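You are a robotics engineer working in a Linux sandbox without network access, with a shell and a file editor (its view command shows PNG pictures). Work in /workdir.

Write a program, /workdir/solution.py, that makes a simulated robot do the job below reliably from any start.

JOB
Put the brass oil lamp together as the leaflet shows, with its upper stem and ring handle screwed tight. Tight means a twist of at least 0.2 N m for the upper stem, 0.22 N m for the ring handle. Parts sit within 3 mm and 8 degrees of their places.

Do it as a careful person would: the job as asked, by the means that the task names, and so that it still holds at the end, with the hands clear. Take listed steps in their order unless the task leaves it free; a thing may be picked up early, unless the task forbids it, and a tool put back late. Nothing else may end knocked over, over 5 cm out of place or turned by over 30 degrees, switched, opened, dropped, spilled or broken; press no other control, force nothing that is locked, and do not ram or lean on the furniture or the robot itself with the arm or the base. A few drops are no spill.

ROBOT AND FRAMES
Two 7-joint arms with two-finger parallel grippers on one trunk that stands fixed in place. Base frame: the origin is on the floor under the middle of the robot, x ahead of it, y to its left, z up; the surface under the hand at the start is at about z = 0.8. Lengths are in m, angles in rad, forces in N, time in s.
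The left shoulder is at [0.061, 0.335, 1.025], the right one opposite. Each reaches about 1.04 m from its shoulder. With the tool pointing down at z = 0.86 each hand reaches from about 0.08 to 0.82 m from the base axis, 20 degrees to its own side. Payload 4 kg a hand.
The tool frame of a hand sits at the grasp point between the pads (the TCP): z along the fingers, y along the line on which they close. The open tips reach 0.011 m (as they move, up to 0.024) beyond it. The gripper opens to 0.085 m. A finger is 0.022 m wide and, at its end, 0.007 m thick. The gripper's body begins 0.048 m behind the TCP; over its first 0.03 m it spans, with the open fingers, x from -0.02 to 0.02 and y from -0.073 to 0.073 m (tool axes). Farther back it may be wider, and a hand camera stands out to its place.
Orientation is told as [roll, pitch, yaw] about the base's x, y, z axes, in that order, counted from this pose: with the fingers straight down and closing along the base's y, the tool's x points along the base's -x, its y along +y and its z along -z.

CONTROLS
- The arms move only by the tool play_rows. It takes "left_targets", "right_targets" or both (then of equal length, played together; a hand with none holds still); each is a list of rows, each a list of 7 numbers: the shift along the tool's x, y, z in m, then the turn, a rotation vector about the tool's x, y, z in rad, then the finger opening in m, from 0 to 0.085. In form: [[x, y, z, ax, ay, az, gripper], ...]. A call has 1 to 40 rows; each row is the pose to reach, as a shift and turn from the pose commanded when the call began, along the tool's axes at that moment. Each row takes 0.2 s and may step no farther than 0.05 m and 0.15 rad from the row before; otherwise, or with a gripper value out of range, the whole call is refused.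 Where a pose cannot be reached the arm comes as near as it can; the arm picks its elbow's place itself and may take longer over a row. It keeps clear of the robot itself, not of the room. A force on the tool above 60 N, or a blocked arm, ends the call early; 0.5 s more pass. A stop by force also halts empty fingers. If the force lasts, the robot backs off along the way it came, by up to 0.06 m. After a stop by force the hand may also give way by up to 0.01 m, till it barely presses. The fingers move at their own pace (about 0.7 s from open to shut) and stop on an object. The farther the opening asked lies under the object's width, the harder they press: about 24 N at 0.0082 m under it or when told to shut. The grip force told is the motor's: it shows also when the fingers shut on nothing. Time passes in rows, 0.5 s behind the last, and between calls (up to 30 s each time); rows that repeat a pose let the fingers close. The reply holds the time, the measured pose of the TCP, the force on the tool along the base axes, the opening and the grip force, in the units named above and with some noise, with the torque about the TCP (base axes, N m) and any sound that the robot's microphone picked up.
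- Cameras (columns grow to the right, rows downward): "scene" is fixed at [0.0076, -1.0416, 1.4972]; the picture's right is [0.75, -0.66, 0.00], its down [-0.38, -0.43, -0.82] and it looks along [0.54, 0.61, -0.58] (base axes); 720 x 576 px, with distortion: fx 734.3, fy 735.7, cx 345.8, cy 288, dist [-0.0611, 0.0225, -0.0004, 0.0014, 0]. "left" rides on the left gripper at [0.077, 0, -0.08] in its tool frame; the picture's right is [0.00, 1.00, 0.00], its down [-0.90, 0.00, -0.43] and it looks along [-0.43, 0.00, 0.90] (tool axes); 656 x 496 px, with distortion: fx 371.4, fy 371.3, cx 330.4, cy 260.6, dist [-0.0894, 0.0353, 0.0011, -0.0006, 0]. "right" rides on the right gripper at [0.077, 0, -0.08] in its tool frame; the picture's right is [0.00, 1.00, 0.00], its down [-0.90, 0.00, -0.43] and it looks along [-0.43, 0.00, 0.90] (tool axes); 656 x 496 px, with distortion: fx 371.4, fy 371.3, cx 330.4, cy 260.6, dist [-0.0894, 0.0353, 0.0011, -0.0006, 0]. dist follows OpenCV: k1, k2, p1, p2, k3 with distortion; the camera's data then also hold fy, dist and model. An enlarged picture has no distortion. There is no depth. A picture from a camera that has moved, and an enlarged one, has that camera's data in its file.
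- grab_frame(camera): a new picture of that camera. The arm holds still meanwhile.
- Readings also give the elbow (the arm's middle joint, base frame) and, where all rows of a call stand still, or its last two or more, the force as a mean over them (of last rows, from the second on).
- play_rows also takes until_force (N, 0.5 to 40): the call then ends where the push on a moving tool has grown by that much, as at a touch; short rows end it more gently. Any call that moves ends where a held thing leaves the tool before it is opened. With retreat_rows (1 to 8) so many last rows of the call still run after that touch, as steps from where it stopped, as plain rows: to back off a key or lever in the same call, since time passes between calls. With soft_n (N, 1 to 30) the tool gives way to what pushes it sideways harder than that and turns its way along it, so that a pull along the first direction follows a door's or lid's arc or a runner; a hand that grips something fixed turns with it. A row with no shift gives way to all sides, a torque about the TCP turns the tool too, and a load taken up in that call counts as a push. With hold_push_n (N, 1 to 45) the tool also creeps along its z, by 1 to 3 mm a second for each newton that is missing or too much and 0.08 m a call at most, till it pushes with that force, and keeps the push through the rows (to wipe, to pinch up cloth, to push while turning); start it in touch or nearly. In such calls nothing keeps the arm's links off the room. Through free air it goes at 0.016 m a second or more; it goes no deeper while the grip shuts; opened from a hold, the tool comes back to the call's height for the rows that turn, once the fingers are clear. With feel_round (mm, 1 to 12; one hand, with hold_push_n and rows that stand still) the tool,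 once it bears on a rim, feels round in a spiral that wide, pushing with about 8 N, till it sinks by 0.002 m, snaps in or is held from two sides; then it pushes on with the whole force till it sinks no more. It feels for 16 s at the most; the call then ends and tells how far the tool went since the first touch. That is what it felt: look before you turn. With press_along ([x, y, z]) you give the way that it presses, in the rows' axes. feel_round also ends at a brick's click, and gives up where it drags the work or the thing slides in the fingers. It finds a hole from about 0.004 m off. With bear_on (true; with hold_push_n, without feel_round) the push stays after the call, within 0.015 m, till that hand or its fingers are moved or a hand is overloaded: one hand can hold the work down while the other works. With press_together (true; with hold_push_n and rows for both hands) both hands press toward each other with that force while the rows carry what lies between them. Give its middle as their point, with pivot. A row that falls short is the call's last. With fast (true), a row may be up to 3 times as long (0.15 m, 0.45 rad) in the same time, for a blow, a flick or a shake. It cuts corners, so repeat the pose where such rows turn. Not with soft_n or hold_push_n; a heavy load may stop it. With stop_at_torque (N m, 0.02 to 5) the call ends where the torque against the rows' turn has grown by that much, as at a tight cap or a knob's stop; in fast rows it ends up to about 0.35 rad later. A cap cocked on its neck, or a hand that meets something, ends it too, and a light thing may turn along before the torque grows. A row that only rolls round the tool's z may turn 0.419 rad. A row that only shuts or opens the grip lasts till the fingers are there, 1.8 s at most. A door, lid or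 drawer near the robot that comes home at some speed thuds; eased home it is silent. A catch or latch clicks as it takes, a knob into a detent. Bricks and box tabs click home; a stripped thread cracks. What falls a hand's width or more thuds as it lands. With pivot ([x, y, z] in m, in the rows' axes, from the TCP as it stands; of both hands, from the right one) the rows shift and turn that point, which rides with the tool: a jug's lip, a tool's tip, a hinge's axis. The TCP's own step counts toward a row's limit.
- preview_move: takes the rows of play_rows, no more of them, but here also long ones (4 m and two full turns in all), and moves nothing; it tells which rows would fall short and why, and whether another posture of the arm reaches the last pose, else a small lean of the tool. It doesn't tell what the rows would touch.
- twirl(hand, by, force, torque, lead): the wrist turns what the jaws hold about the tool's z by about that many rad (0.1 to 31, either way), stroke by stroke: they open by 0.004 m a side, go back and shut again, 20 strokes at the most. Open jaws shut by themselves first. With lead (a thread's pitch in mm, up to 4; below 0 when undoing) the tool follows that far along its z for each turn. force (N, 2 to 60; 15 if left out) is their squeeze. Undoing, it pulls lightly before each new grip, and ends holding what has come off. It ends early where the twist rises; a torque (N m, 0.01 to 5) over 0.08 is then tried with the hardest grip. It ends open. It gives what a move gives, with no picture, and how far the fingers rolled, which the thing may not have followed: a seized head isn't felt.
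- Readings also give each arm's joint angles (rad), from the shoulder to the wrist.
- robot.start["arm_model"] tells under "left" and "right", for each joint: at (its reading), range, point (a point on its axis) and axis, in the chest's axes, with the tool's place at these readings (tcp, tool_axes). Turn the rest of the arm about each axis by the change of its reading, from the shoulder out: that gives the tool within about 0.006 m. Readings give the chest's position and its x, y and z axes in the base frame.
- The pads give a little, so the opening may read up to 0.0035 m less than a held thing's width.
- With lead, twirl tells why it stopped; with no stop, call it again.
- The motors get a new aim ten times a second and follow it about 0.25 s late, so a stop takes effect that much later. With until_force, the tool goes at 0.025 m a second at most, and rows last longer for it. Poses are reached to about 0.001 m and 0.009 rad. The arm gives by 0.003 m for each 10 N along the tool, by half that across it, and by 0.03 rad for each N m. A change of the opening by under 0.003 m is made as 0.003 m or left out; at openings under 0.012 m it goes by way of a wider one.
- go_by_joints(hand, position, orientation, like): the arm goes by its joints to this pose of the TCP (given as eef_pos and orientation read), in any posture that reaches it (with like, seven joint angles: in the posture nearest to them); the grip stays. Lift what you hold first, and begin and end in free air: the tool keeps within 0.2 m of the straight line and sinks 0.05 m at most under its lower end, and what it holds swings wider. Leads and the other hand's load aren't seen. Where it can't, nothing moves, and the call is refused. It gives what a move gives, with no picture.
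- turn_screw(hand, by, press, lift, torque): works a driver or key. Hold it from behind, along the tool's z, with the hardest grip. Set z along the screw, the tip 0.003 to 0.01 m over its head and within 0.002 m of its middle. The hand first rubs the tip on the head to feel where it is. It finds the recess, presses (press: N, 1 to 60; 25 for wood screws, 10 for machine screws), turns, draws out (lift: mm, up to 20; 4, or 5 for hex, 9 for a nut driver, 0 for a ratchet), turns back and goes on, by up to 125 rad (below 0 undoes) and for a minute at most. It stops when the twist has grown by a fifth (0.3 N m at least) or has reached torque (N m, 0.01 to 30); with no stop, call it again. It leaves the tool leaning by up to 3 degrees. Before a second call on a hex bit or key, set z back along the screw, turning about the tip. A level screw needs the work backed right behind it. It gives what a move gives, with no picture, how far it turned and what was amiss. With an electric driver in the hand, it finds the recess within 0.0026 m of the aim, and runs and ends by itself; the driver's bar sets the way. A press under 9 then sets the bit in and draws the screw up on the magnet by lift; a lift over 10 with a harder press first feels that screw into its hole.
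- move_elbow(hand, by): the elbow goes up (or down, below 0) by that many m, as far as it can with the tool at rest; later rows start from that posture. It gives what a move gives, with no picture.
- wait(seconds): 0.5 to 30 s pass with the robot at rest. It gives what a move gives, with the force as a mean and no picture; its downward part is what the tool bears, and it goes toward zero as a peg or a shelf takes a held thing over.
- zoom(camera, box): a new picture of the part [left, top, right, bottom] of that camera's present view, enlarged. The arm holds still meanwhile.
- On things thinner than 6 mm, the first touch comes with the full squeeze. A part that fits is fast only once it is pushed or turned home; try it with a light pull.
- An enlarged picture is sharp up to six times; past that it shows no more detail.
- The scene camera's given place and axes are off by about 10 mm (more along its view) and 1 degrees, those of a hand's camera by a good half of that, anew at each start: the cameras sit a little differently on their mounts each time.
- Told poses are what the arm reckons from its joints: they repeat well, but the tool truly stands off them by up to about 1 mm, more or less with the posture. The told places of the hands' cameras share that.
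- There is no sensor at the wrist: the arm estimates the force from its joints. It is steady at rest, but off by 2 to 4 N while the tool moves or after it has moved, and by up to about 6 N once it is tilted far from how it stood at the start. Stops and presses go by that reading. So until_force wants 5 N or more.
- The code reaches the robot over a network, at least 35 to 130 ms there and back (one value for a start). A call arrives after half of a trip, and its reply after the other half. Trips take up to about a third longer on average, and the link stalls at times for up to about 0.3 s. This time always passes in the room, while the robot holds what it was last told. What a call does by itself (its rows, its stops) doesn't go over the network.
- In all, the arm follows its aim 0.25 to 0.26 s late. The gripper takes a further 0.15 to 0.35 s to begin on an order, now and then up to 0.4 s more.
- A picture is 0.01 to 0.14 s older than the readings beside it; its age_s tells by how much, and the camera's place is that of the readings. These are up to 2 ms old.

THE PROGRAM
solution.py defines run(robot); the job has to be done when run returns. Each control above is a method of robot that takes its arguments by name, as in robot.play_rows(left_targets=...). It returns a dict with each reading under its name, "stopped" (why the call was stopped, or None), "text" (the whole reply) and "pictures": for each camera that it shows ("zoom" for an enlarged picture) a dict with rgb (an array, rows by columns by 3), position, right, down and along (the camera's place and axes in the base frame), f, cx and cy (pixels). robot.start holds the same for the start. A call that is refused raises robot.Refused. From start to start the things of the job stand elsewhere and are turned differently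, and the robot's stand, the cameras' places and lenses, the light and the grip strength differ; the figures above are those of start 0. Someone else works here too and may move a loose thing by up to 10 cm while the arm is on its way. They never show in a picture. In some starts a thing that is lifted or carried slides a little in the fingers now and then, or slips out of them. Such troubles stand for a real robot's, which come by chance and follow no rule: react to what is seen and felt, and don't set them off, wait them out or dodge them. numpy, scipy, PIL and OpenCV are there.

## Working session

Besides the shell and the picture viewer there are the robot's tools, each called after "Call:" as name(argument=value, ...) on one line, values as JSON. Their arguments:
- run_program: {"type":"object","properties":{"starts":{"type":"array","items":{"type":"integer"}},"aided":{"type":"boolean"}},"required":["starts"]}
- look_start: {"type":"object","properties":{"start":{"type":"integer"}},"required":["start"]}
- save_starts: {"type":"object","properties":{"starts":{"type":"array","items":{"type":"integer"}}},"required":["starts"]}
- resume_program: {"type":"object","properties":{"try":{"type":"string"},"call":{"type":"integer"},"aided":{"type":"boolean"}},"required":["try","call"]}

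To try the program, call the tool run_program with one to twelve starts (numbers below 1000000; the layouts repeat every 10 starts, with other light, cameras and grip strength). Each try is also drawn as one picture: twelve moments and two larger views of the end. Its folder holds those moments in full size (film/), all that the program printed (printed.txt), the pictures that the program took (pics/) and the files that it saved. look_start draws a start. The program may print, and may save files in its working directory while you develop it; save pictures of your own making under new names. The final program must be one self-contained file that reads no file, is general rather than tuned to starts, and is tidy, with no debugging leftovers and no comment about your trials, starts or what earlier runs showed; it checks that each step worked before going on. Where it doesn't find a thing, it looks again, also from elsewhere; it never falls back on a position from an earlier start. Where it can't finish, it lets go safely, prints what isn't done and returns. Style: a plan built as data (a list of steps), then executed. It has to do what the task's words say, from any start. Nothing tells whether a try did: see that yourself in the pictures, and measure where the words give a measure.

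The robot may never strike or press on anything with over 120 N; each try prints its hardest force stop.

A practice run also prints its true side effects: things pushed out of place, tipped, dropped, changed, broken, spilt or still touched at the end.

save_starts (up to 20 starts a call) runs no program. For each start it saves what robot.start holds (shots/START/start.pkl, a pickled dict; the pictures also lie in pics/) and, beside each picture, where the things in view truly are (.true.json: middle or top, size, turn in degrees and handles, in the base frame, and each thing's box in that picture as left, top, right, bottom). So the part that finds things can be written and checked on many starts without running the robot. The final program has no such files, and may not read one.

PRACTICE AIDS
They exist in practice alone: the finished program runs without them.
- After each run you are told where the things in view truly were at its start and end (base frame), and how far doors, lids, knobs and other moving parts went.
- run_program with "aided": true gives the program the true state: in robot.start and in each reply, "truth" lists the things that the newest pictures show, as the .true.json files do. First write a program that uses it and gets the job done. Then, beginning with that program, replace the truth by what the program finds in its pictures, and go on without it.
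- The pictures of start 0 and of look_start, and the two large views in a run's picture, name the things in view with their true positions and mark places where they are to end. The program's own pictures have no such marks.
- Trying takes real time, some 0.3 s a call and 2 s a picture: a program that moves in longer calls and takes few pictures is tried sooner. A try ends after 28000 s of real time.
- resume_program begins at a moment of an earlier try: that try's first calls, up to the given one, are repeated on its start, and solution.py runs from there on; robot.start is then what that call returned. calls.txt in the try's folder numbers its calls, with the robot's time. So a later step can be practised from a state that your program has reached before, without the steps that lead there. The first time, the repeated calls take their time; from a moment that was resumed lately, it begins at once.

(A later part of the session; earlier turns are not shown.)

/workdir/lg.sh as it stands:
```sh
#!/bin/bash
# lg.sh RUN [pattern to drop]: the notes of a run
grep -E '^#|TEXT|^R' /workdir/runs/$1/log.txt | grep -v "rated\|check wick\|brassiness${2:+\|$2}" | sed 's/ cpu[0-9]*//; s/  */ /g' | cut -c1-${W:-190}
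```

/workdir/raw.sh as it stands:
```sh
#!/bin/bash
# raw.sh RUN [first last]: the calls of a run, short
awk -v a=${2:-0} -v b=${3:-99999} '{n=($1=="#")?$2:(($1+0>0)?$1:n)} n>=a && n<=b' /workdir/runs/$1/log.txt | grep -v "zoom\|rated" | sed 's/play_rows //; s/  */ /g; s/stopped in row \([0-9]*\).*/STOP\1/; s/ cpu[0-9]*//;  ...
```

Call:
run_program(starts=[60,61,62,63,64,65,66,67,68,69])

```text
start 60: the program ran to its end; ended at 2075 s after 1086 calls; force stops 0; side effects: none; picture: runs/048_start60/film.png
truly, at the start (base frame, m): lamp foot middle [0.65, -0.06, 0.886], turned -90.0 degrees; baluster middle [0.509, 0.169, 0.833], turned -5.0 degrees; drip pan middle [0.675, 0.24, 0.822], turned -90.0 degrees; brass bead middle [0.478, 0.046, 0.814], turned -65.0 degrees; oil font middle [0.66, 0.11, 0.834], turned -45.0 degrees; wick holder middle [0.52, 0.27, 0.822], turned -90.0 degrees; wick holder middle [0.52, 0.22, 0.822], turned -90.0 degrees; wick holder middle [0.57, 0.27, 0.822], turned -90.0 degrees; wick holder middle [0.57, 0.22, 0.822], turned -90.0 degrees; font lid middle [0.535, -0.095, 0.81], turned -62.0 degrees; shade bar middle [0.53, -0.261, 0.822], turned 30.0 degrees; fluted collar middle [0.646, -0.362, 0.82], turned 92.0 degrees; lamp shade middle [0.7, -0.22, 0.85], turned 0.0 degrees; lamp shade middle [0.7, -0.295, 0.85], turned 0.0 degrees; upper stem middle [0.708, -0.39, 0.826], turned 56.0 degrees; ring handle middle [0.565, -0.351, 0.822], turned -12.0 degrees
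truly, at the end (base frame, m): lamp foot middle [0.554, -0.081, 0.886], turned -15.0 degrees; baluster middle [0.554, -0.081, 0.847], turned -12.0 degrees; drip pan middle [0.554, -0.081, 0.874], turned 130.0 degrees; brass bead middle [0.554, -0.081, 0.891], turned -15.0 degrees; oil font middle [0.554, -0.081, 0.92], turned -48.0 degrees; wick holder middle [0.593, -0.124, 0.946], turned -137.0 degrees; wick holder middle [0.597, -0.042, 0.946], turned -139.0 degrees; wick holder middle [0.511, -0.12, 0.946], turned -109.0 degrees; wick holder middle [0.515, -0.038, 0.946], turned -138.0 degrees; font lid middle [0.554, -0.081, 0.95], turned -93.0 degrees; shade bar middle [0.554, -0.081, 1.008], turned -49.0 degrees; fluted collar middle [0.555, -0.08, 1.02], turned 98.0 degrees; lamp shade middle [0.593, -0.125, 1.039], turned -48.0 degrees; lamp shade middle [0.516, -0.037, 1.039], turned -49.0 degrees; upper stem middle [0.554, -0.081, 0.998], turned -96.0 degrees; ring handle middle [0.554, -0.081, 1.053], turned 157.0 degrees
Setback (stand the lamp foot): not in its seat: lamp foot
Setback (stand the lamp foot): not in its seat: lamp foot
Setback (stand the lamp foot): not in its seat: lamp foot
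Setback (mount the baluster): the lamp foot is not where it was
Setback (mount the ring handle): the ring handle slipped out of the fingers
Setback (screw the ring handle): the ring handle is not where it was
The lamp is together.

start 61: the program ran to its end; ended at 1419 s after 773 calls; force stops 0; side effects: none; picture: runs/048_start61/film.png
truly, at the start (base frame, m): lamp foot middle [0.7, -0.01, 0.886], turned -90.0 degrees; baluster middle [0.585, 0.2, 0.833], turned -90.0 degrees; drip pan middle [0.68, 0.355, 0.821], turned -96.0 degrees; brass bead middle [0.562, 0.123, 0.823], turned -165.0 degrees; oil font middle [0.71, 0.16, 0.834], turned -45.0 degrees; wick holder middle [0.57, 0.32, 0.822], turned -90.0 degrees; wick holder middle [0.57, 0.27, 0.822], turned -90.0 degrees; wick holder middle [0.556, 0.382, 0.808], turned 177.0 degrees; wick holder middle [0.62, 0.27, 0.822], turned -90.0 degrees; font lid middle [0.605, -0.135, 0.824], turned 150.0 degrees; shade bar middle [0.666, -0.207, 0.822], turned -93.0 degrees; fluted collar middle [0.659, -0.338, 0.82], turned -157.0 degrees; lamp shade middle [0.752, -0.181, 0.85], turned -3.0 degrees; lamp shade middle [0.748, -0.256, 0.85], turned -3.0 degrees; upper stem middle [0.567, -0.24, 0.826], turned 90.0 degrees; ring handle middle [0.711, -0.265, 0.822], turned -39.0 degrees
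truly, at the end (base frame, m): lamp foot middle [0.587, -0.037, 0.886], turned -76.0 degrees; baluster middle [0.587, -0.037, 0.847], turned -96.0 degrees; drip pan middle [0.588, -0.037, 0.874], turned 138.0 degrees; brass bead middle [0.588, -0.037, 0.891], turned -143.0 degrees; oil font middle [0.587, -0.037, 0.92], turned -14.0 degrees; wick holder middle [0.643, -0.052, 0.946], turned -106.0 degrees; wick holder middle [0.572, -0.093, 0.946], turned -127.0 degrees; wick holder middle [0.602, 0.019, 0.946], turned 60.0 degrees; wick holder middle [0.531, -0.022, 0.946], turned -129.0 degrees; font lid middle [0.587, -0.037, 0.95], turned 112.0 degrees; shade bar middle [0.587, -0.037, 1.008], turned -15.0 degrees; fluted collar middle [0.588, -0.036, 1.02], turned -38.0 degrees; lamp shade middle [0.643, -0.052, 1.039], turned -15.0 degrees; lamp shade middle [0.531, -0.022, 1.039], turned -16.0 degrees; upper stem middle [0.587, -0.037, 0.998], turned -108.0 degrees; ring handle middle [0.587, -0.037, 1.053], turned 29.0 degrees
The lamp is together.

start 62: the program ran to its end; ended at 1525 s after 835 calls; force stops 0; side effects: none; picture: runs/048_start62/film.png
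truly, at the start (base frame, m): lamp foot middle [0.712, -0.027, 0.886], turned -88.0 degrees; baluster middle [0.546, 0.218, 0.833], turned -37.0 degrees; drip pan middle [0.724, 0.28, 0.822], turned -91.0 degrees; brass bead middle [0.541, 0.101, 0.823], turned -112.0 degrees; oil font middle [0.708, 0.15, 0.834], turned -46.0 degrees; wick holder middle [0.546, 0.375, 0.808], turned -177.0 degrees; wick holder middle [0.569, 0.262, 0.822], turned -91.0 degrees; wick holder middle [0.619, 0.311, 0.822], turned -91.0 degrees; wick holder middle [0.619, 0.261, 0.822], turned -91.0 degrees; font lid middle [0.643, -0.223, 0.824], turned 75.0 degrees; shade bar middle [0.605, -0.043, 0.808], turned 65.0 degrees; fluted collar middle [0.705, -0.304, 0.82], turned -6.0 degrees; lamp shade middle [0.75, -0.17, 0.85], turned 0.0 degrees; lamp shade middle [0.75, -0.245, 0.85], turned 0.0 degrees; upper stem middle [0.837, -0.203, 0.812], turned -169.0 degrees; ring handle middle [0.692, -0.16, 0.822], turned -4.0 degrees
truly, at the end (base frame, m): lamp foot middle [0.592, -0.04, 0.886], turned -76.0 degrees; baluster middle [0.592, -0.039, 0.847], turned -23.0 degrees; drip pan middle [0.593, -0.04, 0.874], turned 158.0 degrees; brass bead middle [0.592, -0.04, 0.891], turned -139.0 degrees; oil font middle [0.592, -0.04, 0.92], turned -31.0 degrees; wick holder middle [0.621, 0.009, 0.946], turned -46.0 degrees; wick holder middle [0.542, -0.011, 0.946], turned -148.0 degrees; wick holder middle [0.562, -0.09, 0.946], turned -90.0 degrees; wick holder middle [0.641, -0.07, 0.946], turned -149.0 degrees; font lid middle [0.592, -0.039, 0.95], turned 96.0 degrees; shade bar middle [0.592, -0.04, 1.008], turned 152.0 degrees; fluted collar middle [0.592, -0.04, 1.02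], turned -3.0 degrees; lamp shade middle [0.644, -0.067, 1.039], turned -28.0 degrees; lamp shade middle [0.539, -0.012, 1.039], turned -28.0 degrees; upper stem middle [0.592, -0.04, 0.998], turned -17.0 degrees; ring handle middle [0.592, -0.04, 1.053], turned 133.0 degrees
Setback (mount the ring handle): the fingers missed the ring handle
The lamp is together.

start 63: the program ran to its end; ended at 1936 s after 879 calls; force stops 0; side effects: velon baluster on the floor; picture: runs/048_start63/film.png
truly, at the start (base frame, m): lamp foot middle [0.674, -0.021, 0.886], turned -91.0 degrees; baluster middle [0.516, 0.234, 0.833], turned -18.0 degrees; drip pan middle [0.669, 0.339, 0.822], turned 178.0 degrees; brass bead middle [0.535, 0.135, 0.823], turned -90.0 degrees; oil font middle [0.666, 0.174, 0.834], turned 91.0 degrees; wick holder middle [0.52, 0.32, 0.822], turned -90.0 degrees; wick holder middle [0.539, 0.081, 0.818], turned -64.0 degrees; wick holder middle [0.55, 0.359, 0.818], turned 25.0 degrees; wick holder middle [0.482, 0.176, 0.818], turned 76.0 degrees; font lid middle [0.525, -0.146, 0.824], turned -67.0 degrees; shade bar middle [0.615, -0.2, 0.822], turned -90.0 degrees; fluted collar middle [0.621, -0.394, 0.806], turned 36.0 degrees; lamp shade middle [0.7, -0.17, 0.85], turned 0.0 degrees; lamp shade middle [0.7, -0.245, 0.85], turned 0.0 degrees; upper stem middle [0.736, -0.348, 0.828], turned -33.0 degrees; ring handle middle [0.559, -0.344, 0.821], turned 13.0 degrees
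truly, at the end (base frame, m): lamp foot middle [0.558, -0.041, 0.886], turned -77.0 degrees; drip pan middle [0.669, 0.339, 0.822], turned 178.0 degrees; brass bead middle [0.535, 0.135, 0.823], turned -90.0 degrees; oil font middle [0.666, 0.174, 0.834], turned 91.0 degrees; wick holder middle [0.52, 0.32, 0.822], turned -90.0 degrees; wick holder middle [0.539, 0.081, 0.818], turned -64.0 degrees; wick holder middle [0.55, 0.359, 0.818], turned 25.0 degrees; wick holder middle [0.482, 0.176, 0.818], turned 76.0 degrees; font lid middle [0.509, -0.208, 0.824], turned -40.0 degrees; shade bar middle [0.615, -0.2, 0.822], turned -90.0 degrees; lamp shade middle [0.7, -0.17, 0.85], turned 0.0 degrees; lamp shade middle [0.7, -0.245, 0.85], turned 0.0 degrees; ring handle middle [0.559, -0.344, 0.821], turned 13.0 degrees; oil lamp upper board middle [0.615, -0.235, 0.813], turned -90.0 degrees; oil lamp lower board middle [0.615, 0.22, 0.807], turned -90.0 degrees
Setback (mount the baluster): not in its seat: baluster
Setback (mount the baluster): the baluster is not to be seen
Setback (mount the baluster): the baluster is not to be seen
Setback (mount the baluster): the baluster is not to be seen
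Setback (mount the baluster): the baluster is not to be seen
Setback (mount the baluster): the baluster is not to be seen
Setback (mount the baluster): the baluster is not to be seen
Gave up: the baluster is not to be seen. Not done: mount the baluster; mount the drip pan; mount the brass bead; mount the oil font; mount the wick holder; mount the wick holder; mount the wick holder; mount the wick holder; mount the font lid; mount the upper stem; screw the upper stem; mount the shade bar; mount the fluted collar; mount the ring handle; screw the ring handle; mount the lamp shade; mount the lamp shade; finish.

start 64: the program ran to its end; ended at 1367 s after 828 calls; force stops 0; side effects: none; picture: runs/048_start64/film.png
truly, at the start (base frame, m): lamp foot middle [0.699, -0.064, 0.886], turned -92.0 degrees; baluster middle [0.544, 0.227, 0.833], turned -55.0 degrees; drip pan middle [0.725, 0.24, 0.822], turned -90.0 degrees; brass bead middle [0.554, 0.136, 0.823], turned -3.0 degrees; oil font middle [0.71, 0.11, 0.834], turned -45.0 degrees; wick holder middle [0.57, 0.27, 0.822], turned -90.0 degrees; wick holder middle [0.564, 0.31, 0.818], turned -158.0 degrees; wick holder middle [0.62, 0.27, 0.822], turned -90.0 degrees; wick holder middle [0.62, 0.22, 0.822], turned -90.0 degrees; font lid middle [0.585, -0.205, 0.824], turned -90.0 degrees; shade bar middle [0.659, -0.288, 0.822], turned -178.0 degrees; fluted collar middle [0.578, -0.378, 0.82], turned -52.0 degrees; lamp shade middle [0.75, -0.22, 0.85], turned 0.0 degrees; lamp shade middle [0.75, -0.295, 0.85], turned 0.0 degrees; upper stem middle [0.785, -0.186, 0.826], turned -169.0 degrees; ring handle middle [0.639, -0.388, 0.822], turned -136.0 degrees
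truly, at the end (base frame, m): lamp foot middle [0.611, -0.09, 0.886], turned -66.0 degrees; baluster middle [0.611, -0.09, 0.847], turned -57.0 degrees; drip pan middle [0.61, -0.09, 0.874], turned 133.0 degrees; brass bead middle [0.61, -0.09, 0.891], turned -15.0 degrees; oil font middle [0.61, -0.09, 0.92], turned -42.0 degrees; wick holder middle [0.653, -0.129, 0.946], turned -124.0 degrees; wick holder middle [0.649, -0.047, 0.946], turned -131.0 degrees; wick holder middle [0.571, -0.133, 0.946], turned -75.0 degrees; wick holder middle [0.567, -0.051, 0.946], turned -105.0 degrees; font lid middle [0.61, -0.09, 0.95], turned -126.0 degrees; shade bar middle [0.611, -0.09, 1.008], turned 142.0 degrees; fluted collar middle [0.611, -0.09, 1.02], turned 78.0 degrees; lamp shade middle [0.656, -0.125, 1.039], turned -38.0 degrees; lamp shade middle [0.563, -0.053, 1.039], turned -38.0 degrees; upper stem middle [0.611, -0.09, 0.998], turned -165.0 degrees; ring handle middle [0.611, -0.09, 1.055], turned 76.0 degrees
Setback (mount the font lid): the font lid could not be brought into its seat
Setback (mount the fluted collar): the fluted collar could not be brought into its seat
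Setback (mount the ring handle): the ring handle has slid in the fingers
Setback (screw the ring handle): the fingers have lost the part that they turn
The lamp is together.

start 65: the program ran to its end; ended at 1210 s after 703 calls; force stops 0; side effects: none; picture: runs/048_start65/film.png
truly, at the start (base frame, m): lamp foot middle [0.645, 0.08, 0.886], turned -89.0 degrees; baluster middle [0.497, 0.307, 0.833], turned -112.0 degrees; drip pan middle [0.675, 0.39, 0.822], turned -90.0 degrees; brass bead middle [0.493, 0.247, 0.823], turned 118.0 degrees; oil font middle [0.66, 0.26, 0.834], turned -45.0 degrees; wick holder middle [0.52, 0.42, 0.822], turned -90.0 degrees; wick holder middle [0.52, 0.37, 0.822], turned -90.0 degrees; wick holder middle [0.503, 0.46, 0.818], turned -167.0 degrees; wick holder middle [0.57, 0.37, 0.822], turned -90.0 degrees; font lid middle [0.652, -0.049, 0.824], turned -100.0 degrees; shade bar middle [0.6, -0.169, 0.822], turned 81.0 degrees; fluted collar middle [0.562, -0.04, 0.82], turned -2.0 degrees; lamp shade middle [0.7, -0.07, 0.85], turned 0.0 degrees; lamp shade middle [0.7, -0.145, 0.85], turned 0.0 degrees; upper stem middle [0.501, -0.211, 0.826], turned -66.0 degrees; ring handle middle [0.545, -0.21, 0.842], turned -90.0 degrees
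truly, at the end (base frame, m): lamp foot middle [0.56, 0.096, 0.886], turned -90.0 degrees; baluster middle [0.56, 0.096, 0.847], turned -113.0 degrees; drip pan middle [0.56, 0.096, 0.874], turned 145.0 degrees; brass bead middle [0.56, 0.097, 0.891], turned 140.0 degrees; oil font middle [0.56, 0.096, 0.92], turned -18.0 degrees; wick holder middle [0.542, 0.041, 0.946], turned -115.0 degrees; wick holder middle [0.615, 0.078, 0.946], turned -108.0 degrees; wick holder middle [0.578, 0.151, 0.946], turned 68.0 degrees; wick holder middle [0.505, 0.114, 0.946], turned -109.0 degrees; font lid middle [0.56, 0.096, 0.95], turned -115.0 degrees; shade bar middle [0.56, 0.097, 1.008], turned 162.0 degrees; fluted collar middle [0.56, 0.096, 1.02], turned 25.0 degrees; lamp shade middle [0.614, 0.079, 1.039], turned -18.0 degrees; lamp shade middle [0.504, 0.115, 1.039], turned -18.0 degrees; upper stem middle [0.56, 0.096, 0.998], turned -158.0 degrees; ring handle middle [0.56, 0.096, 1.053], turned -134.0 degrees
The lamp is together.

start 66: the program ran to its end; ended at 2840 s after 1411 calls; force stops 1, the hardest at 88 N; side effects: velon wick1 on the floor; picture: runs/048_start66/film.png
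truly, at the start (base frame, m): lamp foot middle [0.7, 0.04, 0.886], turned -90.0 degrees; baluster middle [0.585, 0.25, 0.833], turned -90.0 degrees; drip pan middle [0.725, 0.34, 0.822], turned -90.0 degrees; brass bead middle [0.558, 0.171, 0.823], turned -17.0 degrees; oil font middle [0.71, 0.21, 0.834], turned -45.0 degrees; wick holder middle [0.565, 0.43, 0.808], turned -1.0 degrees; wick holder middle [0.531, 0.265, 0.818], turned 39.0 degrees; wick holder middle [0.532, 0.325, 0.818], turned -82.0 degrees; wick holder middle [0.62, 0.32, 0.822], turned -90.0 degrees; font lid middle [0.585, -0.04, 0.818], turned 131.0 degrees; shade bar middle [0.703, -0.145, 0.822], turned 102.0 degrees; fluted collar middle [0.615, -0.123, 0.82], turned -20.0 degrees; lamp shade middle [0.75, -0.12, 0.85], turned 0.0 degrees; lamp shade middle [0.75, -0.195, 0.85], turned 0.0 degrees; upper stem middle [0.774, -0.291, 0.826], turned 78.0 degrees; ring handle middle [0.694, -0.276, 0.822], turned -94.0 degrees
truly, at the end (base frame, m): lamp foot middle [0.61, 0.068, 0.886], turned -105.0 degrees; baluster middle [0.611, 0.068, 0.847], turned 113.0 degrees; drip pan middle [0.611, 0.068, 0.874], turned 146.0 degrees; brass bead middle [0.611, 0.067, 0.891], turned 11.0 degrees; oil font middle [0.611, 0.068, 0.92], turned -16.0 degrees; wick holder middle [0.661, 0.131, 0.808], turned -86.0 degrees; wick holder middle [0.15, 0.956, 0.008], turned -82.0 degrees; wick holder middle [0.594, 0.013, 0.946], turned -46.0 degrees; wick holder middle [0.555, 0.085, 0.946], turned -130.0 degrees; font lid middle [0.61, 0.068, 0.95], turned 178.0 degrees; shade bar middle [0.611, 0.068, 1.008], turned 168.0 degrees; fluted collar middle [0.611, 0.068, 1.02], turned -17.0 degrees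; lamp shade middle [0.75, -0.12, 0.85], turned 0.0 degrees; lamp shade middle [0.75, -0.195, 0.85], turned 0.0 degrees; upper stem middle [0.61, 0.068, 0.998], turned -34.0 degrees; ring handle middle [0.61, 0.068, 1.058], turned 102.0 degrees
truly, parts that move: bread grater crank turns from 0 (shut) to 360 (open) degrees: 0 at the start, 0 to 0 on the way, 0 at the end; monday lid of the morning pill box turns from 0 (shut) to 110 (open) degrees: -0 at the start, -0 to -0 on the way, -0 at the end
Setback (mount the upper stem): the upper stem slipped out of the fingers
Setback (mount the upper stem): the upper stem slipped out of the fingers
Setback (mount the ring handle): the right arm was stopped: stopped in row 15 (right hand): the force on the tool passed its limit at 88 N (the readings are from after the stop); the commanded pose is now the measured one
Setback (mount the ring handle): not in its seat: wick holder, wick holder
Setback (mount the wick holder): there is no way to bring the wick holder to its place
Setback (mount the wick holder): there is no way to bring the wick holder to its place
Setback (mount the wick holder): there is no way to bring the wick holder to its place
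Setback (mount the wick holder): there is no way to bring the wick holder to its place
Setback (mount the wick holder): there is no way to bring the wick holder to its place
Setback (mount the wick holder): there is no way to bring the wick holder to its place
Setback (mount the wick holder): there is no way to bring the wick holder to its place
Gave up: there is no way to bring the wick holder to its place. Not done: mount the wick holder; mount the wick holder; screw the ring handle; mount the lamp shade; mount the lamp shade; finish.

start 67: the program ran to its end; ended at 3663 s after 1752 calls; force stops 0; side effects: velon wick0 on the floor; velon wick2 on the floor; picture: runs/048_start67/film.png
truly, at the start (base frame, m): lamp foot middle [0.65, -0.017, 0.886], turned -88.0 degrees; baluster middle [0.566, 0.268, 0.833], turned -139.0 degrees; drip pan middle [0.728, 0.341, 0.822], turned -26.0 degrees; brass bead middle [0.542, 0.172, 0.823], turned -68.0 degrees; oil font middle [0.71, 0.16, 0.834], turned -45.0 degrees; wick holder middle [0.57, 0.32, 0.822], turned -90.0 degrees; wick holder middle [0.532, 0.354, 0.818], turned 102.0 degrees; wick holder middle [0.62, 0.32, 0.822], turned -90.0 degrees; wick holder middle [0.58, 0.082, 0.818], turned -76.0 degrees; font lid middle [0.688, -0.202, 0.824], turned -107.0 degrees; shade bar middle [0.678, -0.295, 0.822], turned -172.0 degrees; fluted collar middle [0.724, -0.123, 0.82], turned 168.0 degrees; lamp shade middle [0.756, -0.169, 0.85], turned 0.0 degrees; lamp shade middle [0.757, -0.244, 0.85], turned 0.0 degrees; upper stem middle [0.786, -0.379, 0.812], turned -79.0 degrees; ring handle middle [0.603, -0.367, 0.817], turned 57.0 degrees
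truly, at the end (base frame, m): lamp foot middle [0.592, -0.041, 0.886], turned -72.0 degrees; baluster middle [0.592, -0.041, 0.847], turned 56.0 degrees; drip pan middle [0.592, -0.041, 0.874], turned -164.0 degrees; brass bead middle [0.592, -0.042, 0.891], turned -133.0 degrees; oil font middle [0.592, -0.041, 0.92], turned 130.0 degrees; wick holder middle [0.417, -0.019, 0.008], turned 83.0 degrees; wick holder middle [0.548, -0.079, 0.946], turned -134.0 degrees; wick holder middle [-0.207, -0.273, 0.008], turned -149.0 degrees; wick holder middle [0.555, 0.003, 0.946], turned 74.0 degrees; font lid middle [0.592, -0.041, 0.95], turned 109.0 degrees; shade bar middle [0.678, -0.295, 0.822], turned -172.0 degrees; fluted collar middle [0.724, -0.123, 0.82], turned 168.0 degrees; lamp shade middle [0.756, -0.169, 0.85], turned 0.0 degrees; lamp shade middle [0.757, -0.244, 0.85], turned 0.0 degrees; upper stem middle [0.592, -0.041, 1.003], turned 87.0 degrees; ring handle middle [0.602, -0.367, 0.817], turned 57.0 degrees
truly, parts that move: monday lid of the morning pill box turns from 0 (shut) to 110 (open) degrees: -0 at the start, -0 to -0 on the way, -0 at the end; tomato mill crank turns from 0 (shut) to 360 (open) degrees: 0 at the start, 0 to 0 on the way, 0 at the end; bread grater crank turns from 0 (shut) to 360 (open) degrees: 0 at the start, 0 to 0 on the way, 0 at the end
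Setback (mount the upper stem): the fingers met something on the way to the upper stem
Setback (mount the upper stem): the fingers met something on the way to the upper stem
Setback (mount the upper stem): the fingers met something on the way to the upper stem
Setback (mount the upper stem): the fingers met something on the way to the upper stem
Setback (mount the upper stem): the fingers met something on the way to the upper stem
Setback (mount the upper stem): not in its seat: wick holder, wick holder, wick holder
Setback (mount the wick holder): the wick holder is not to be seen
Setback (mount the wick holder): the wick holder is not to be seen
Setback (mount the wick holder): the wick holder is not to be seen
Setback (mount the wick holder): the wick holder is not to be seen
Setback (mount the wick holder): the wick holder is not to be seen
Setback (mount the wick holder): the wick holder is not to be seen
Setback (mount the wick holder): the wick holder is not to be seen
Gave up: the wick holder is not to be seen. Not done: mount the wick holder; mount the wick holder; screw the upper stem; mount the shade bar; mount the fluted collar; mount the ring handle; screw the ring handle; mount the lamp shade; mount the lamp shade; finish.

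start 68: the program ran to its end; ended at 3938 s after 1770 calls; force stops 0; side effects: velon wick2 on the floor; picture: runs/048_start68/film.png
truly, at the start (base frame, m): lamp foot middle [0.69, 0.073, 0.886], turned -91.0 degrees; baluster middle [0.584, 0.309, 0.833], turned 70.0 degrees; drip pan middle [0.717, 0.381, 0.822], turned -94.0 degrees; brass bead middle [0.532, 0.236, 0.823], turned -162.0 degrees; oil font middle [0.698, 0.228, 0.834], turned -3.0 degrees; wick holder middle [0.565, 0.421, 0.822], turned -94.0 degrees; wick holder middle [0.561, 0.371, 0.822], turned -94.0 degrees; wick holder middle [0.615, 0.418, 0.822], turned -94.0 degrees; wick holder middle [0.611, 0.368, 0.822], turned -94.0 degrees; font lid middle [0.609, -0.136, 0.824], turned 97.0 degrees; shade bar middle [0.58, -0.029, 0.822], turned 84.0 degrees; fluted collar middle [0.604, -0.269, 0.811], turned 127.0 degrees; lamp shade middle [0.75, -0.07, 0.85], turned 0.0 degrees; lamp shade middle [0.75, -0.145, 0.85], turned 0.0 degrees; upper stem middle [0.784, -0.226, 0.828], turned -33.0 degrees; ring handle middle [0.665, -0.228, 0.822], turned -77.0 degrees
truly, at the end (base frame, m): lamp foot middle [0.607, 0.12, 0.886], turned -105.0 degrees; baluster middle [0.606, 0.12, 0.847], turned 82.0 degrees; drip pan middle [0.606, 0.12, 0.874], turned 156.0 degrees; brass bead middle [0.607, 0.12, 0.891], turned -134.0 degrees; oil font middle [0.606, 0.12, 0.92], turned -20.0 degrees; wick holder middle [0.66, 0.1, 0.946], turned 55.0 degrees; wick holder middle [0.551, 0.139, 0.946], turned -156.0 degrees; wick holder middle [0.586, 0.065, 0.946], turned -98.0 degrees; font lid middle [0.606, 0.12, 0.95], turned 142.0 degrees; shade bar middle [0.58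, -0.029, 0.822], turned 84.0 degrees; fluted collar middle [0.604, -0.269, 0.811], turned 127.0 degrees; lamp shade middle [0.75, -0.07, 0.85], turned 0.0 degrees; lamp shade middle [0.75, -0.145, 0.85], turned 0.0 degrees; upper stem middle [0.607, 0.12, 0.998], turned -128.0 degrees; ring handle middle [0.665, -0.228, 0.822], turned -77.0 degrees; oil lamp lower board middle [0.653, 0.315, 0.807], turned -94.0 degrees
truly, parts that move: tomato mill crank turns from 0 (shut) to 360 (open) degrees: 0 at the start, 0 to 0 on the way, 0 at the end; bread grater crank turns from 0 (shut) to 360 (open) degrees: 0 at the start, 0 to 0 on the way, 0 at the end; churro maker crank turns from 0 (shut) to 360 (open) degrees: 0 at the start, 0 to 0 on the way, 0 at the end
Setback (screw the upper stem): not in its seat: wick holder, wick holder
Setback (mount the wick holder): not in its seat: wick holder
Setback (mount the wick holder): the fingers missed the wick holder
Setback (mount the wick holder): the fingers missed the wick holder
Setback (mount the wick holder): the wick holder is not to be seen
Setback (mount the wick holder): the wick holder is not to be seen
Setback (mount the wick holder): the wick holder is not to be seen
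Setback (mount the wick holder): the wick holder is not to be seen
Setback (mount the wick holder): the wick holder is not to be seen
Setback (mount the wick holder): the wick holder is not to be seen
Setback (mount the wick holder): the wick holder is not to be seen
Gave up: the wick holder is not to be seen. Not done: mount the wick holder; screw the upper stem; mount the shade bar; mount the fluted collar; mount the ring handle; screw the ring handle; mount the lamp shade; mount the lamp shade; finish.

start 69: the program ran to its end; ended at 1679 s after 919 calls; force stops 0; side effects: none; picture: runs/048_start69/film.png
truly, at the start (base frame, m): lamp foot middle [0.686, 0.033, 0.886], turned -84.0 degrees; baluster middle [0.509, 0.254, 0.833], turned 113.0 degrees; drip pan middle [0.675, 0.34, 0.822], turned -90.0 degrees; brass bead middle [0.524, 0.19, 0.823], turned 115.0 degrees; oil font middle [0.66, 0.21, 0.834], turned -45.0 degrees; wick holder middle [0.482, 0.348, 0.818], turned -110.0 degrees; wick holder middle [0.52, 0.32, 0.822], turned -90.0 degrees; wick holder middle [0.57, 0.37, 0.822], turned -90.0 degrees; wick holder middle [0.57, 0.32, 0.822], turned -90.0 degrees; font lid middle [0.53, -0.075, 0.824], turned 36.0 degrees; shade bar middle [0.655, -0.146, 0.822], turned -94.0 degrees; fluted collar middle [0.588, -0.322, 0.81], turned 85.0 degrees; lamp shade middle [0.7, -0.12, 0.85], turned 0.0 degrees; lamp shade middle [0.7, -0.195, 0.85], turned 0.0 degrees; upper stem middle [0.776, -0.191, 0.812], turned -7.0 degrees; ring handle middle [0.646, -0.248, 0.822], turned 175.0 degrees
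truly, at the end (base frame, m): lamp foot middle [0.561, 0.068, 0.886], turned -105.0 degrees; baluster middle [0.562, 0.068, 0.847], turned 111.0 degrees; drip pan middle [0.561, 0.068, 0.874], turned 146.0 degrees; brass bead middle [0.561, 0.069, 0.891], turned 111.0 degrees; oil font middle [0.561, 0.069, 0.92], turned -35.0 degrees; wick holder middle [0.594, 0.117, 0.946], turned -161.0 degrees; wick holder middle [0.513, 0.102, 0.946], turned -155.0 degrees; wick holder middle [0.528, 0.022, 0.946], turned -97.0 degrees; wick holder middle [0.608, 0.036, 0.946], turned -97.0 degrees; font lid middle [0.561, 0.069, 0.95], turned 46.0 degrees; shade bar middle [0.561, 0.069, 1.008], turned -55.0 degrees; fluted collar middle [0.561, 0.068, 1.02], turned -106.0 degrees; lamp shade middle [0.593, 0.023, 1.039], turned -55.0 degrees; lamp shade middle [0.528, 0.116, 1.039], turned -55.0 degrees; upper stem middle [0.561, 0.068, 0.998], turned 0.0 degrees; ring handle middle [0.561, 0.068, 1.053], turned 24.0 degrees
Setback (mount the brass bead): the brass bead slipped out of the fingers
Setback (mount the ring handle): the ring handle slipped out of the fingers
The lamp is together.
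```

```bash
cd /workdir
W=170 ./lg.sh 048_start63 | head -40 | tail -28; n=$(grep -m1 "plan baluster" runs/048_start63/log.txt | cut -d' ' -f2); W=190 ./raw.sh 048_start63 $((n+5)) $((n+32)) | grep -v "^#"
```

```text
# 180 poor sight [0.21 0.16] [0.37 0.61]
# 180 sight baluster [0.4 0.25] [-2.45 -0.05 -0.93] [ 0.17 16.78 0.1 ] lamp [0.36 0.62] [213. 57.] [ 0.14 1.11 -0.1 ] 0.00
 TEXT heard: thud
# 183 slid [-2.68 1.33 0. ]
# 183 check lamp foot [0.92 0.89] [277. 256.] [-0.16 0.08 0.37] [ 0. 0. -0.]
# 183 check baluster [0.06 0.08] [179. 181.] [ 1.41 -0.78 -0.93] [-0.37 -0.87 0.12]
 TEXT heard: thud, thud, thud, thud
# 195 slid [-0.06 -0.04 0. ]
# 195 check lamp foot [0.87 0.86 0.85] [321. 320. 368.] [ 0. -0.02 0.3 ] [-0. -0. 0.]
# 195 check baluster [0.06 0.11 0.06] [200. 206. 197.] [-0.09 0.23 -0.53] [ 0.11 -0.06 0.13]
# 195 SETBACK mount the baluster not in its seat: baluster
# 195 CHECKPOINT trouble
# 237 sites 4 (font lid baluster wick holder)
# 260 sites 2 (baluster)
# 272 sites 2 (baluster)
# 287 sites 2 (baluster)
# 300 SETBACK mount the baluster the baluster is not to be seen
# 300 CHECKPOINT trouble
# 341 sites 3 (baluster wick holder)
# 364 sites 2 (baluster)
# 383 sites 2 (baluster)
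# 400 sites 2 (baluster)
# 417 SETBACK mount the baluster the baluster is not to be seen
# 417 CHECKPOINT trouble
# 457 sites 3 (baluster wick holder)
# 479 sites 2 (baluster)
# 499 sites 2 (baluster)
# 519 sites 2 (baluster)
168 t272 go_by_joints l {'position': [0.535, 0.276, 0.874]} -> [534.9 276. 874.4] F [-0.7 -0.1 -0.2] M [-0.45 -0.03 0.02] gap 50.6/0 
169 t273 l n1 [-0.58 0.1 -0.47 -0.04 0.25 -0.05 50.5 ] -> [535.8 276.8 874.1] F [-0.5 -0.1 -0.3] M [-0.5 0.04 0.06] gap 50.6/0 
171 t274 l n1 [ 0.26 -0.13 0.07 0.01 -0.26 0.09 50.5 ] -> [535.4 276.6 874.4] F [ 0.2 -0.5 0.3] M [-0.45 0.07 -0.03] gap 50.6/0 
172 t276 l n9 [-0.09 -0.38 45. -0.04 0.14 -0.05 50.5 ] {'until_force': 12} -> [521.6 244.5 844.6] F [-0.1 1.3 -1.2] M [-0.77 0.13 -0.08] gap 50.6/0 
173 t278 l n1 [g0.] -> [521.6 244.7 844.6] F [-0.1 1.3 -1.1] M [-0.72 0.11 -0.06] gap 32.6/37 
174 t279 l n5 [ 27.42 0. -22.85 0. 0. 0. 0. ] -> [521.7 245.3 881.4] F [ 1.1 1.1 -2.6] M [-0.66 0.13 -0.2 ] gap 25.6/37 
175 t282 l n11 [ 254.59 -144.83 33.52 7.33 -0.19 -6.03 0. ] -> [ 575.6 12.8 1054.4] F [-0.1 0.8 -2.4] M [-0.68 0.1 0.17] gap 25.6/37 
176 t283 l n2 [-0.69 -0.2 59.06 -0.1 0.26 -0.11 0. ] -> [ 563.8 -30.4 1015.3] F [ 2.6 0.2 -2.4] M [-0.69 0.19 -0.26] gap 25.3/37 
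177 t284 l n1 [ 0.65 -0.19 -0.75 0. -0.08 0. 0. ] -> [ 563.7 -30.8 1016.6] F [ 1.6 0.8 -2.2] M [-0.74 0.2 -0.2 ] gap 25.3/37 
178 t285 l n3 [-28.5 -11.86 -34.1 0. 0. 0. 0. ] -> [ 583.3 5.8 1021.8] F [-3.4 -2.6 5.7] M [-0.8 0.41 -0.03] gap 25.3/37 
181 t288 l n10 [-245.19 122.91 -75.63 -6.77 -0.53 5.73 0. ] -> [582.2 100.9 959.4] F [ 0.8 -0.7 -0.4] M [-0.4 0.12 -0.23] gap 0.0/30 STOP4
 TEXT heard: thud
184 t294 go_by_joints l {'position': [0.533, 0.136, 1.061]} -> [ 533.2 136.3 1060.5] F [ 0.4 0. -1.1] M [-0.58 0.05 -0.03] gap 0.0/30 
 TEXT heard: thud, thud, thud, thud
185 t300 go_by_joints l {'position': [0.472, 0.173, 1.153]} -> [ 471.8 173.1 1152.6] F [ 2.5 0.4 -0.7] M [-0.5 0.32 -0.45] gap 0.0/30 
186 t302 r n1 [g85.] -> [ 472.1 -252.8 1152.7] F [-1.8 3.5 0.4] M [-0.36 -0.09 -0.32] gap 85.1/0 
187 t305 r n8 [ 12.08 -27.72 218.62 -14.36 19.67 -17.31 85. ] -> [ 557.9 -116.8 1003. ] F [-3.5 0.9 -0.8] M [-0.1 -0.27 -0.38] gap 85.1/0 
189 t310 go_by_joints r {'position': [0.455, -0.099, 0.947]} -> [454.9 -99.4 946.5] F [-1.1 -0.5 0.5] M [ 0.17 -0.06 -0.02] gap 85.1/0 
190 t315 go_by_joints r {'position': [0.49, -0.013, 1.002]} -> [ 489.1 -13.2 1002.6] F [0.2 0.8 0.5] M [-0.17 0.19 -0.18] gap 85.1/0 
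192 t317 r n2 [-20.11 -0.01 -34.57 0.06 -0.03 0.09 85. ] -> [ 489.2 -13.2 1042.6] F [-0.1 -0.5 3.3] M [0. 0.39 0.09] gap 85.1/0 
193 t319 r n10 [-29.86 -10.95 48.83 21.46 11.51 57.28 85. ] -> [ 531.8 -42.7 1014.7] F [-1.5 -2.3 0.8] M [0.16 0. 0.1 ] gap 85.1/0 
194 t322 go_by_joints r {'position': [0.57, -0.03, 1.019]} -> [ 569.6 -29.5 1018. ] F [-2.6 0.2 -0.4] M [-0.14 -0.28 0.05] gap 85.1/0 
```

```bash
cd /workdir && show(){ n=$(grep "SETBACK" runs/048_start$1/log.txt | grep "$2" | sed -n ${5:-1}p | cut -d' ' -f2); echo "=== $1 $2 @$n"; W=${W:-175} ./raw.sh 048_start$1 $((n-$3)) $((n+$4)) | grep -v "check \|slid \[\|CHECKP"; }; show 66 "stem slipped" 8 0; show 66 "stem slipped" 6 0 2; show 69 "bead slipped" 6 0; show 69 "ring handle slipped" 8 0; show 60 "ring handle slipped" 8 0
```

```text
=== 66 stem slipped @401
393 t654 r n1 [g25.6] -> [ 598.4 27.7 1012.6] F [2.7 1. 0.7] M [0. 0.28 0.09] gap 25.7/0 
394 t656 r n7 [ 133.71 -4.41 -133.23 0.2 -0.03 -0.02 25.6 ] -> [ 599.4 26.7 1200.9] F [-0.5 -0.8 0. ] M [ 0.3 0. -0.12] gap 25.7/0 
395 t661 go_by_joints r {'position': [0.782, -0.292, 0.889]} -> [ 782.4 -291.7 888.8] F [-0.1 0.4 1.8] M [ 0.14 0.03 -0.11] gap 25.4/0 
396 t661 r n1 [-0.24 0.31 -0.38 -0.21 0.09 -0.06 25.6 ] -> [ 782.2 -291.7 889. ] F [0.2 0.1 1.8] M [ 0.16 -0.06 0. ] gap 25.7/0 
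# 397 pick upper stem right [0.77] [287.] [ 0.83 -1.26 -0.03] -0.29
398 t662 r n1 [ 0.88 1.5 0.01 0.15 -0.31 0.22 25.6 ] -> [ 782.5 -293.4 889.3] F [2.2 0.7 1.5] M [ 0.12 0.26 -0.16] gap 25.4/0 
399 t665 r n10 [ 0.67 -0.19 45.23 0.03 0.38 0.22 25.6 ] {'until_force': 12} -> [ 789. -294.3 844.8] F [1.8 0.3 2.6] M [-0.01 0.21 -0.08] gap 25.4/0 
400 t666 r n1 [g0.] -> [ 789. -294.4 844.9] F [1.8 0. 2.5] M [-0.02 0.18 -0.07] gap 8.2/30 
# 400 gripped 8.20 7.60 30.4
401 t668 r n5 [ 4.87 0.17 -34.33 0. 0. 0. 0. ] -> [ 789.3 -294. 879.3] F [2.4 0. 0.6] M [ 0.15 0.3 -0.07] gap 0.0/22 STOP5
# 401 SETBACK mount the upper stem the upper stem slipped out of the fingers
=== 66 stem slipped @468
462 t796 go_by_joints r {'position': [0.829, -0.189, 0.88]} -> [ 828.8 -189.4 879.4] F [3.2 1.3 2.2] M [0.01 0.51 0.05] gap 36.7/0 
463 t797 r n1 [ 0.09 0.22 -0.67 -0.12 -0.15 0.05 36.17] -> [ 828.9 -189.5 880.7] F [3.2 0.5 1.7] M [0.08 0.53 0.05] gap 36.7/0 
# 464 pick upper stem right [0.8] [218.] [ 0.24 -1.06 0.03] -0.02
465 t798 r n1 [-0.81 0.72 0.54 -0.06 -0.15 0.07 36.17] -> [ 828.6 -189.9 880. ] F [2.6 0.4 1.4] M [ 0.05 0.32 -0.05] gap 36.7/0 
466 t800 r n9 [ 0.03 0.62 44.99 0.23 0.24 -0.13 36.17] {'until_force': 12} -> [ 842.8 -189.1 837.3] F [1.7 0.9 1.3] M [ 0.07 0.19 -0.07] gap 36.7/0 
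467 t801 r n1 [g0.] -> [ 843.4 -189.1 837.4] F [0.3 1.8 1.3] M [-0.13 -0.17 -0.11] gap 30.0/30 
# 467 gripped 30.00 30.17 30.3
468 t802 r n5 [ 8.08 6.87 -33.21 0. 0. 0. 0. ] -> [ 842.5 -189.2 854.7] F [2.2 0.4 0.8] M [-0.05 0.26 -0.07] gap 0.0/25 STOP3
# 468 SETBACK mount the upper stem the upper stem slipped out of the fingers
=== 69 bead slipped @232
226 t372 l n5 [-132.37 43.54 -16.03 11.79 -20.14 -16.35 45. ] -> [515.8 214.5 883.8] F [-0.2 -0.1 3. ] M [ 0. -0.02 0.46] gap 45.5/0 
227 t373 l n1 [ 0.65 1.16 -1.2 0.12 -0.39 0.25 45. ] -> [514.9 214.3 885.1] F [ 1.2 -0.1 0.9] M [-0.02 0.1 0.36] gap 45.5/0 
# 228 pick brass bead left [0.9] [157.] [-0.84 -0.05 0.03] 0.00
229 t374 l n1 [ 0.01 1.05 -0.11 -0.24 -0.16 0.04 45. ] -> [513.7 213.8 885.6] F [0.7 0.1 0.7] M [-0.05 0.01 0.27] gap 45.5/0 
230 t376 l n10 [ 0. -0.24 45.33 -0.01 0.3 0.04 45. ] {'until_force': 12} -> [521. 195.7 844.8] F [-1.7 0.4 1.9] M [-0.09 -0.21 0.33] gap 45.5/0 
231 t378 l n1 [g0.] -> [520.9 195.8 844.8] F [-1.4 0. 2.4] M [-0.01 -0.19 0.36] gap 26.4/40 
# 231 gripped 26.40 27.00 40.0
232 t380 l n5 [ 14.45 0.06 -31.42 0. 0. 0. 0. ] -> [520.5 196.2 879.5] F [ 0.1 -0.3 0.2] M [-0.28 -0.04 0.13] gap 0.0/32 STOP5
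# 232 SETBACK mount the brass bead the brass bead slipped out of the fingers
=== 69 ring handle slipped @665
657 t1128 r n3 [ 0.09 -0.03 -60. -0.03 -0.09 0.01 40. ] -> [ 587.4 -37.2 1085.7] F [1.9 0.8 1.3] M [-0.14 -0.1 0.62] gap 40.0/0 
658 t1132 go_by_joints r {'position': [0.648, -0.241, 0.925]} -> [ 648.5 -241. 925.5] F [ 0.5 -0.7 -0.4] M [ 0.06 -0.06 0. ] gap 40.0/0 
659 t1133 r n2 [17.48 0.16 35.94 -0.01 -0.28 0.18 40. ] -> [ 648.2 -241.4 885. ] F [ 1.5 -0.1 -0.3] M [0.07 0.05 0.03] gap 40.0/0 
660 t1134 r n1 [ 0.53 0.15 -0.57 0.11 0.46 0.07 40. ] -> [ 648.4 -240.5 885. ] F [ 1.6 0.5 -0.8] M [0. 0. 0.] gap 40.0/0 
# 661 pick ring handle right [0.92] [239.] [-2.37 -0.43 -0.09] 0.27
662 t1134 r n1 [-0.83 -2.32 0.22 -0.35 -0.4 -0.52 40. ] -> [ 645.6 -241.4 885.2] F [1.1 0.7 1.3] M [ 0.07 -0.03 0.05] gap 40.0/0 
663 t1137 r n9 [ 0.48 0.28 44.87 0.13 0.23 -0.01 40. ] {'until_force': 12} -> [ 645. -260.7 844.9] F [2.4 1. 0.8] M [0.06 0.11 0. ] gap 40.0/0 
664 t1138 r n1 [g0.] -> [ 644.2 -261.3 845.9] F [ 2.4 -0.3 0.4] M [ 0.11 0.2 -0.06] gap 21.6/40 
# 664 gripped 21.60 22.00 40.0
665 t1140 r n5 [-15.14 -0.21 -30.49 0. 0. 0. 0. ] -> [ 644.8 -261. 879.5] F [ 2.8 -0.4 -0.4] M [ 0.18 0.3 -0.09] gap 0.0/32 STOP5
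# 665 SETBACK mount the ring handle the ring handle slipped out of the fingers
=== 60 ring handle slipped @864
856 t1590 r n1 [g40.] -> [ 547.8 -82.1 1089.9] F [-0.3 -0.3 -0.8] M [ 0.18 -0.11 -0.19] gap 40.0/0 
857 t1595 go_by_joints r {'position': [0.571, -0.322, 1.1]} -> [ 571.4 -321.8 1100.4] F [-0.2 -0.4 -0.6] M [ 0.08 -0.01 0.04] gap 40.0/0 
858 t1597 r n7 [-49.35 -0.58 200.5 0.02 -0.02 -0.17 40. ] -> [ 571.5 -321. 894.2] F [-1.6 1.7 -0.5] M [-0.09 -0.18 0.05] gap 40.0/0 
859 t1597 r n1 [ 0.55 0.02 0.43 0.04 0.16 0.22 40. ] -> [ 571.6 -320.8 893.1] F [-1.8 0.3 -1.3] M [-0.09 -0.25 0.07] gap 40.0/0 
# 860 pick ring handle right [0.93] [251.] [-1.09 0.43 -0.23] 0.01
861 t1598 r n1 [ 0.77 1.24 -0.4 0.09 0.16 0.27 40. ] -> [ 570.1 -321.6 893.7] F [-2.2 -0.3 1.3] M [ 0.37 -0.23 0.06] gap 40.0/0 
862 t1601 r n9 [-0.49 0.15 44.92 -0.28 -0.07 -0.35 40. ] {'until_force': 12} -> [ 568.4 -332.1 849.5] F [-0.1 0.3 0.3] M [ 0.04 -0.03 0.1 ] gap 40.0/0 
863 t1602 r n1 [g0.] -> [ 568.3 -332. 850.8] F [-0.1 1.5 1.2] M [-0.08 -0.07 0.06] gap 22.9/22 
# 863 gripped 22.90 22.00 22.3
864 t1603 r n5 [ 8.2 0.23 -33.37 0. 0. 0. 0. ] -> [ 568. -331.9 871.5] F [-1.5 -1.7 -0.7] M [ 0.38 -0.15 0.05] gap 0.0/17 STOP4
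# 864 SETBACK mount the ring handle the ring handle slipped out of the fingers
```

```bash
cd /workdir && show(){ n=$(grep "SETBACK" runs/048_start$1/log.txt | grep "$2" | sed -n ${5:-1}p | cut -d' ' -f2); echo "=== $1 $2 @$n"; W=${W:-185} ./raw.sh 048_start$1 $((n-$3)) $((n+$4)) | grep -v "check \|slid \[\|CHECKP"; }; show 66 "88 N" 22 3; grep -n "thud" runs/048_start6[678]/log.txt | cut -c1-100
```

```text
=== 66 88 N @696
674 t1211 l n12 [-6.85 0.64 9.82 -0.12 -0.06 -0.11 0. ] {'until_force': 6} -> [ 604.4 69.6 1059.3] F [ 3. -3.3 -0.9] M [ 0.36 -0.03 0.4 ] gap 26.1/31 
# 674 entry False [-0.49 -0.52 -8.03]
675 t1212 l n4 [-6.73 -0.66 9.66 -0.12 -0.06 -0.11 0. ] {'until_force': 10} -> [ 604.7 70.4 1047.8] F [ 1.9 -0.7 1.3] M [0.28 0.02 0.21] gap 26.1/31 
# 675 slide False [-0.19 0.28 2.27]
677 t1214 l n1 [g45.] -> [ 604.9 70.4 1047.9] F [ 3.5 -2. 0.2] M [0.34 0.06 0.2 ] gap 44.9/0 
678 t1215 l n4 [ 0.73 0.27 -44.99 0. 0. 0. 45. ] -> [ 580.9 80.1 1085.1] F [ 2.3 -2.6 -0.5] M [ 0.22 -0.02 0.3 ] gap 44.9/0 
# 680 plan ring handle 2 1 None
# 680 plan ring handle 2 4 right 7.44 w22 | tilt 17 az -3 camz 0.29 open 40 c 0.94 | tilt 16 az 50 camz 0.28 open 40 c 5.81
# 680 plan ring handle 1 4 right 5.27 w38 | tilt 65 az -17 camz 0.91 open 56 c 1.83 | tilt 39 az -71 camz -0.59 open 56 c 0.40
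681 t1228 go_by_joints l {'position': [0.521, 0.283, 1.153]} -> [ 521.2 283.2 1152.4] F [ 3.8 -3.2 1.2] M [0.47 0.24 0.12] gap 44.9/0 
682 t1229 r n1 [g56.34] -> [ 520.5 -142.6 1152.6] F [ 0.4 -0.2 0.2] M [0.19 0.03 0.11] gap 56.9/0 
683 t1234 go_by_joints r {'position': [0.651, -0.198, 0.936]} -> [ 650.9 -197.4 936. ] F [ 1.6 -0.2 1.4] M [0.05 0.26 0.07] gap 56.9/0 
684 t1238 go_by_joints r {'position': [0.635, -0.26, 0.895]} -> [ 635. -259.5 894.8] F [ 1.1 -0.2 1.9] M [-0.08 0.33 0.02] gap 56.9/0 
685 t1239 r n2 [-36.84 -0.28 17. 0.08 -0.23 0.06 56.34] -> [ 635.2 -259.8 853.7] F [0.8 0.7 3.1] M [0.03 0.44 0.02] gap 56.9/0 
686 t1240 r n1 [ 1.21 0.76 -0.39 -0.05 0.29 -0.22 56.34] -> [ 635.2 -261.3 854.9] F [1.4 0.4 2.1] M [-0.08 0.52 0.03] gap 56.9/0 
# 687 pick ring handle right [0.9] [249.] [-0.25 -0.58 -0.18] 0.01
688 t1240 r n1 [-0.24 -0.06 -0.25 0.2 0. 0.06 56.34] -> [ 635.2 -261.3 855. ] F [1.3 0.4 2.1] M [-0.07 0.51 0.04] gap 56.9/0 
689 t1243 r n9 [-0.34 -0.22 44.79 0.2 0. 0.06 56.34] {'until_force': 12} -> [ 673.4 -272.5 836.2] F [ 0.9 -0.2 1.6] M [-0.12 0.28 0.1 ] gap 56.9/0 
690 t1244 r n1 [g0.] -> [ 673.4 -272.7 836.3] F [ 0.6 -0.3 1.8] M [-0.12 0.29 0.09] gap 37.8/31 
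# 690 gripped 37.80 38.34 31.3
691 t1246 r n5 [ 31.39 0.56 -14.64 0. 0. 0. 0. ] -> [ 673.6 -272.8 871.3] F [ 1.1 -0.2 2.6] M [0.04 0.48 0.07] gap 37.8/30 
692 t1248 r n5 [116.31 2.06 -54.29 0.08 0.04 0.01 0. ] -> [ 673.3 -273.4 998.8] F [-0.4 -0.2 1.1] M [-0.08 0.28 0.2 ] gap 37.8/31 
R go_by_joints r {'position': [0.663, -0.184, 1.031]} REFUSED it found no way there; nothing moved
693 t1252 r n13 [ 14.75 -82.35 -45.51 13.16 -35.44 67.58 0. ] -> [ 662.5 -183.9 1031. ] F [-0.4 -1.2 0.5] M [0.16 0.07 0.13] gap 37.8/31 
R go_by_joints r {'position': [0.521, -0.143, 1.152]} REFUSED it found no way there; nothing moved
694 t1256 r n14 [ -91.78 -17. -166.41 -25.02 -25.18 57.45 0. ] -> [ 520.9 -143.4 1153. ] F [ 1.6 -1.1 -0.5] M [0.25 0.12 0.3 ] gap 37.8/31 
695 t1260 go_by_joints r {'position': [0.737, -0.047, 1.187]} -> [ 737.2 -46.7 1186.7] F [ 0.6 -0.9 2.4] M [-0.21 0.37 0.17] gap 37.8/31 
R go_by_joints r {'position': [0.563, 0.093, 0.977]} REFUSED it found no way there; nothing moved
696 t1264 r n15 [-166.7 256.08 23.81 -14.68 -48.44 -74.67 0. ] -> [ 591.8 98.7 1049.7] F [-0.6 -0.3 2.8] M [0.04 0.18 0.19] gap 37.8/31 STOP15
 TEXT heard: thud | stops so far: 1, the hardest at 88 N
# 696 SETBACK mount the ring handle the right arm was stopped: STOP15
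697 t1266 r n2 [ 24.23 -20.88 -24. -0.01 0.02 0.04 0. ] -> [ 593.8 97.8 1088.9] F [ 2.3 0.5 -1.1] M [0.16 0.23 0.26] gap 37.8/31 
 TEXT heard: thud | stops so far: 1, the hardest at 88 N
R go_by_joints r {'position': [0.595, 0.061, 1.095]} REFUSED it found no way there; nothing moved
698 t1272 r n27 [ -7.38 16.36 -32.36 -7.72 -52.14 -160. 0. ] -> [ 596.6 61. 1094.9] F [ 1. -0.1 0.4] M [0.02 0.2 0.09] gap 37.8/31 
 TEXT heard: thud, thud, thud | stops so far: 1, the hardest at 88 N
699 t1272 r n1 [ 0.79 0.84 -1.03 -0.02 0.14 -0.27 0. ] -> [ 594.4 61.9 1095.6] F [ 1.7 -0.7 1.3] M [0.07 0.32 0.2 ] gap 37.8/31 
 TEXT stops so far: 1, the hardest at 88 N
runs/048_start66/log.txt:945:    TEXT heard: thud | stops so far: 1, the hardest at 88 N
runs/048_start66/log.txt:949:    TEXT heard: thud | stops so far: 1, the hardest at 88 N
runs/048_start66/log.txt:952:    TEXT heard: thud, thud, thud | stops so far: 1, the hardest at 88 N
runs/048_start67/log.txt:941:    TEXT heard: thud, thud, thud, thud
runs/048_start68/log.txt:588:    TEXT heard: thud, thud, thud, thud
```

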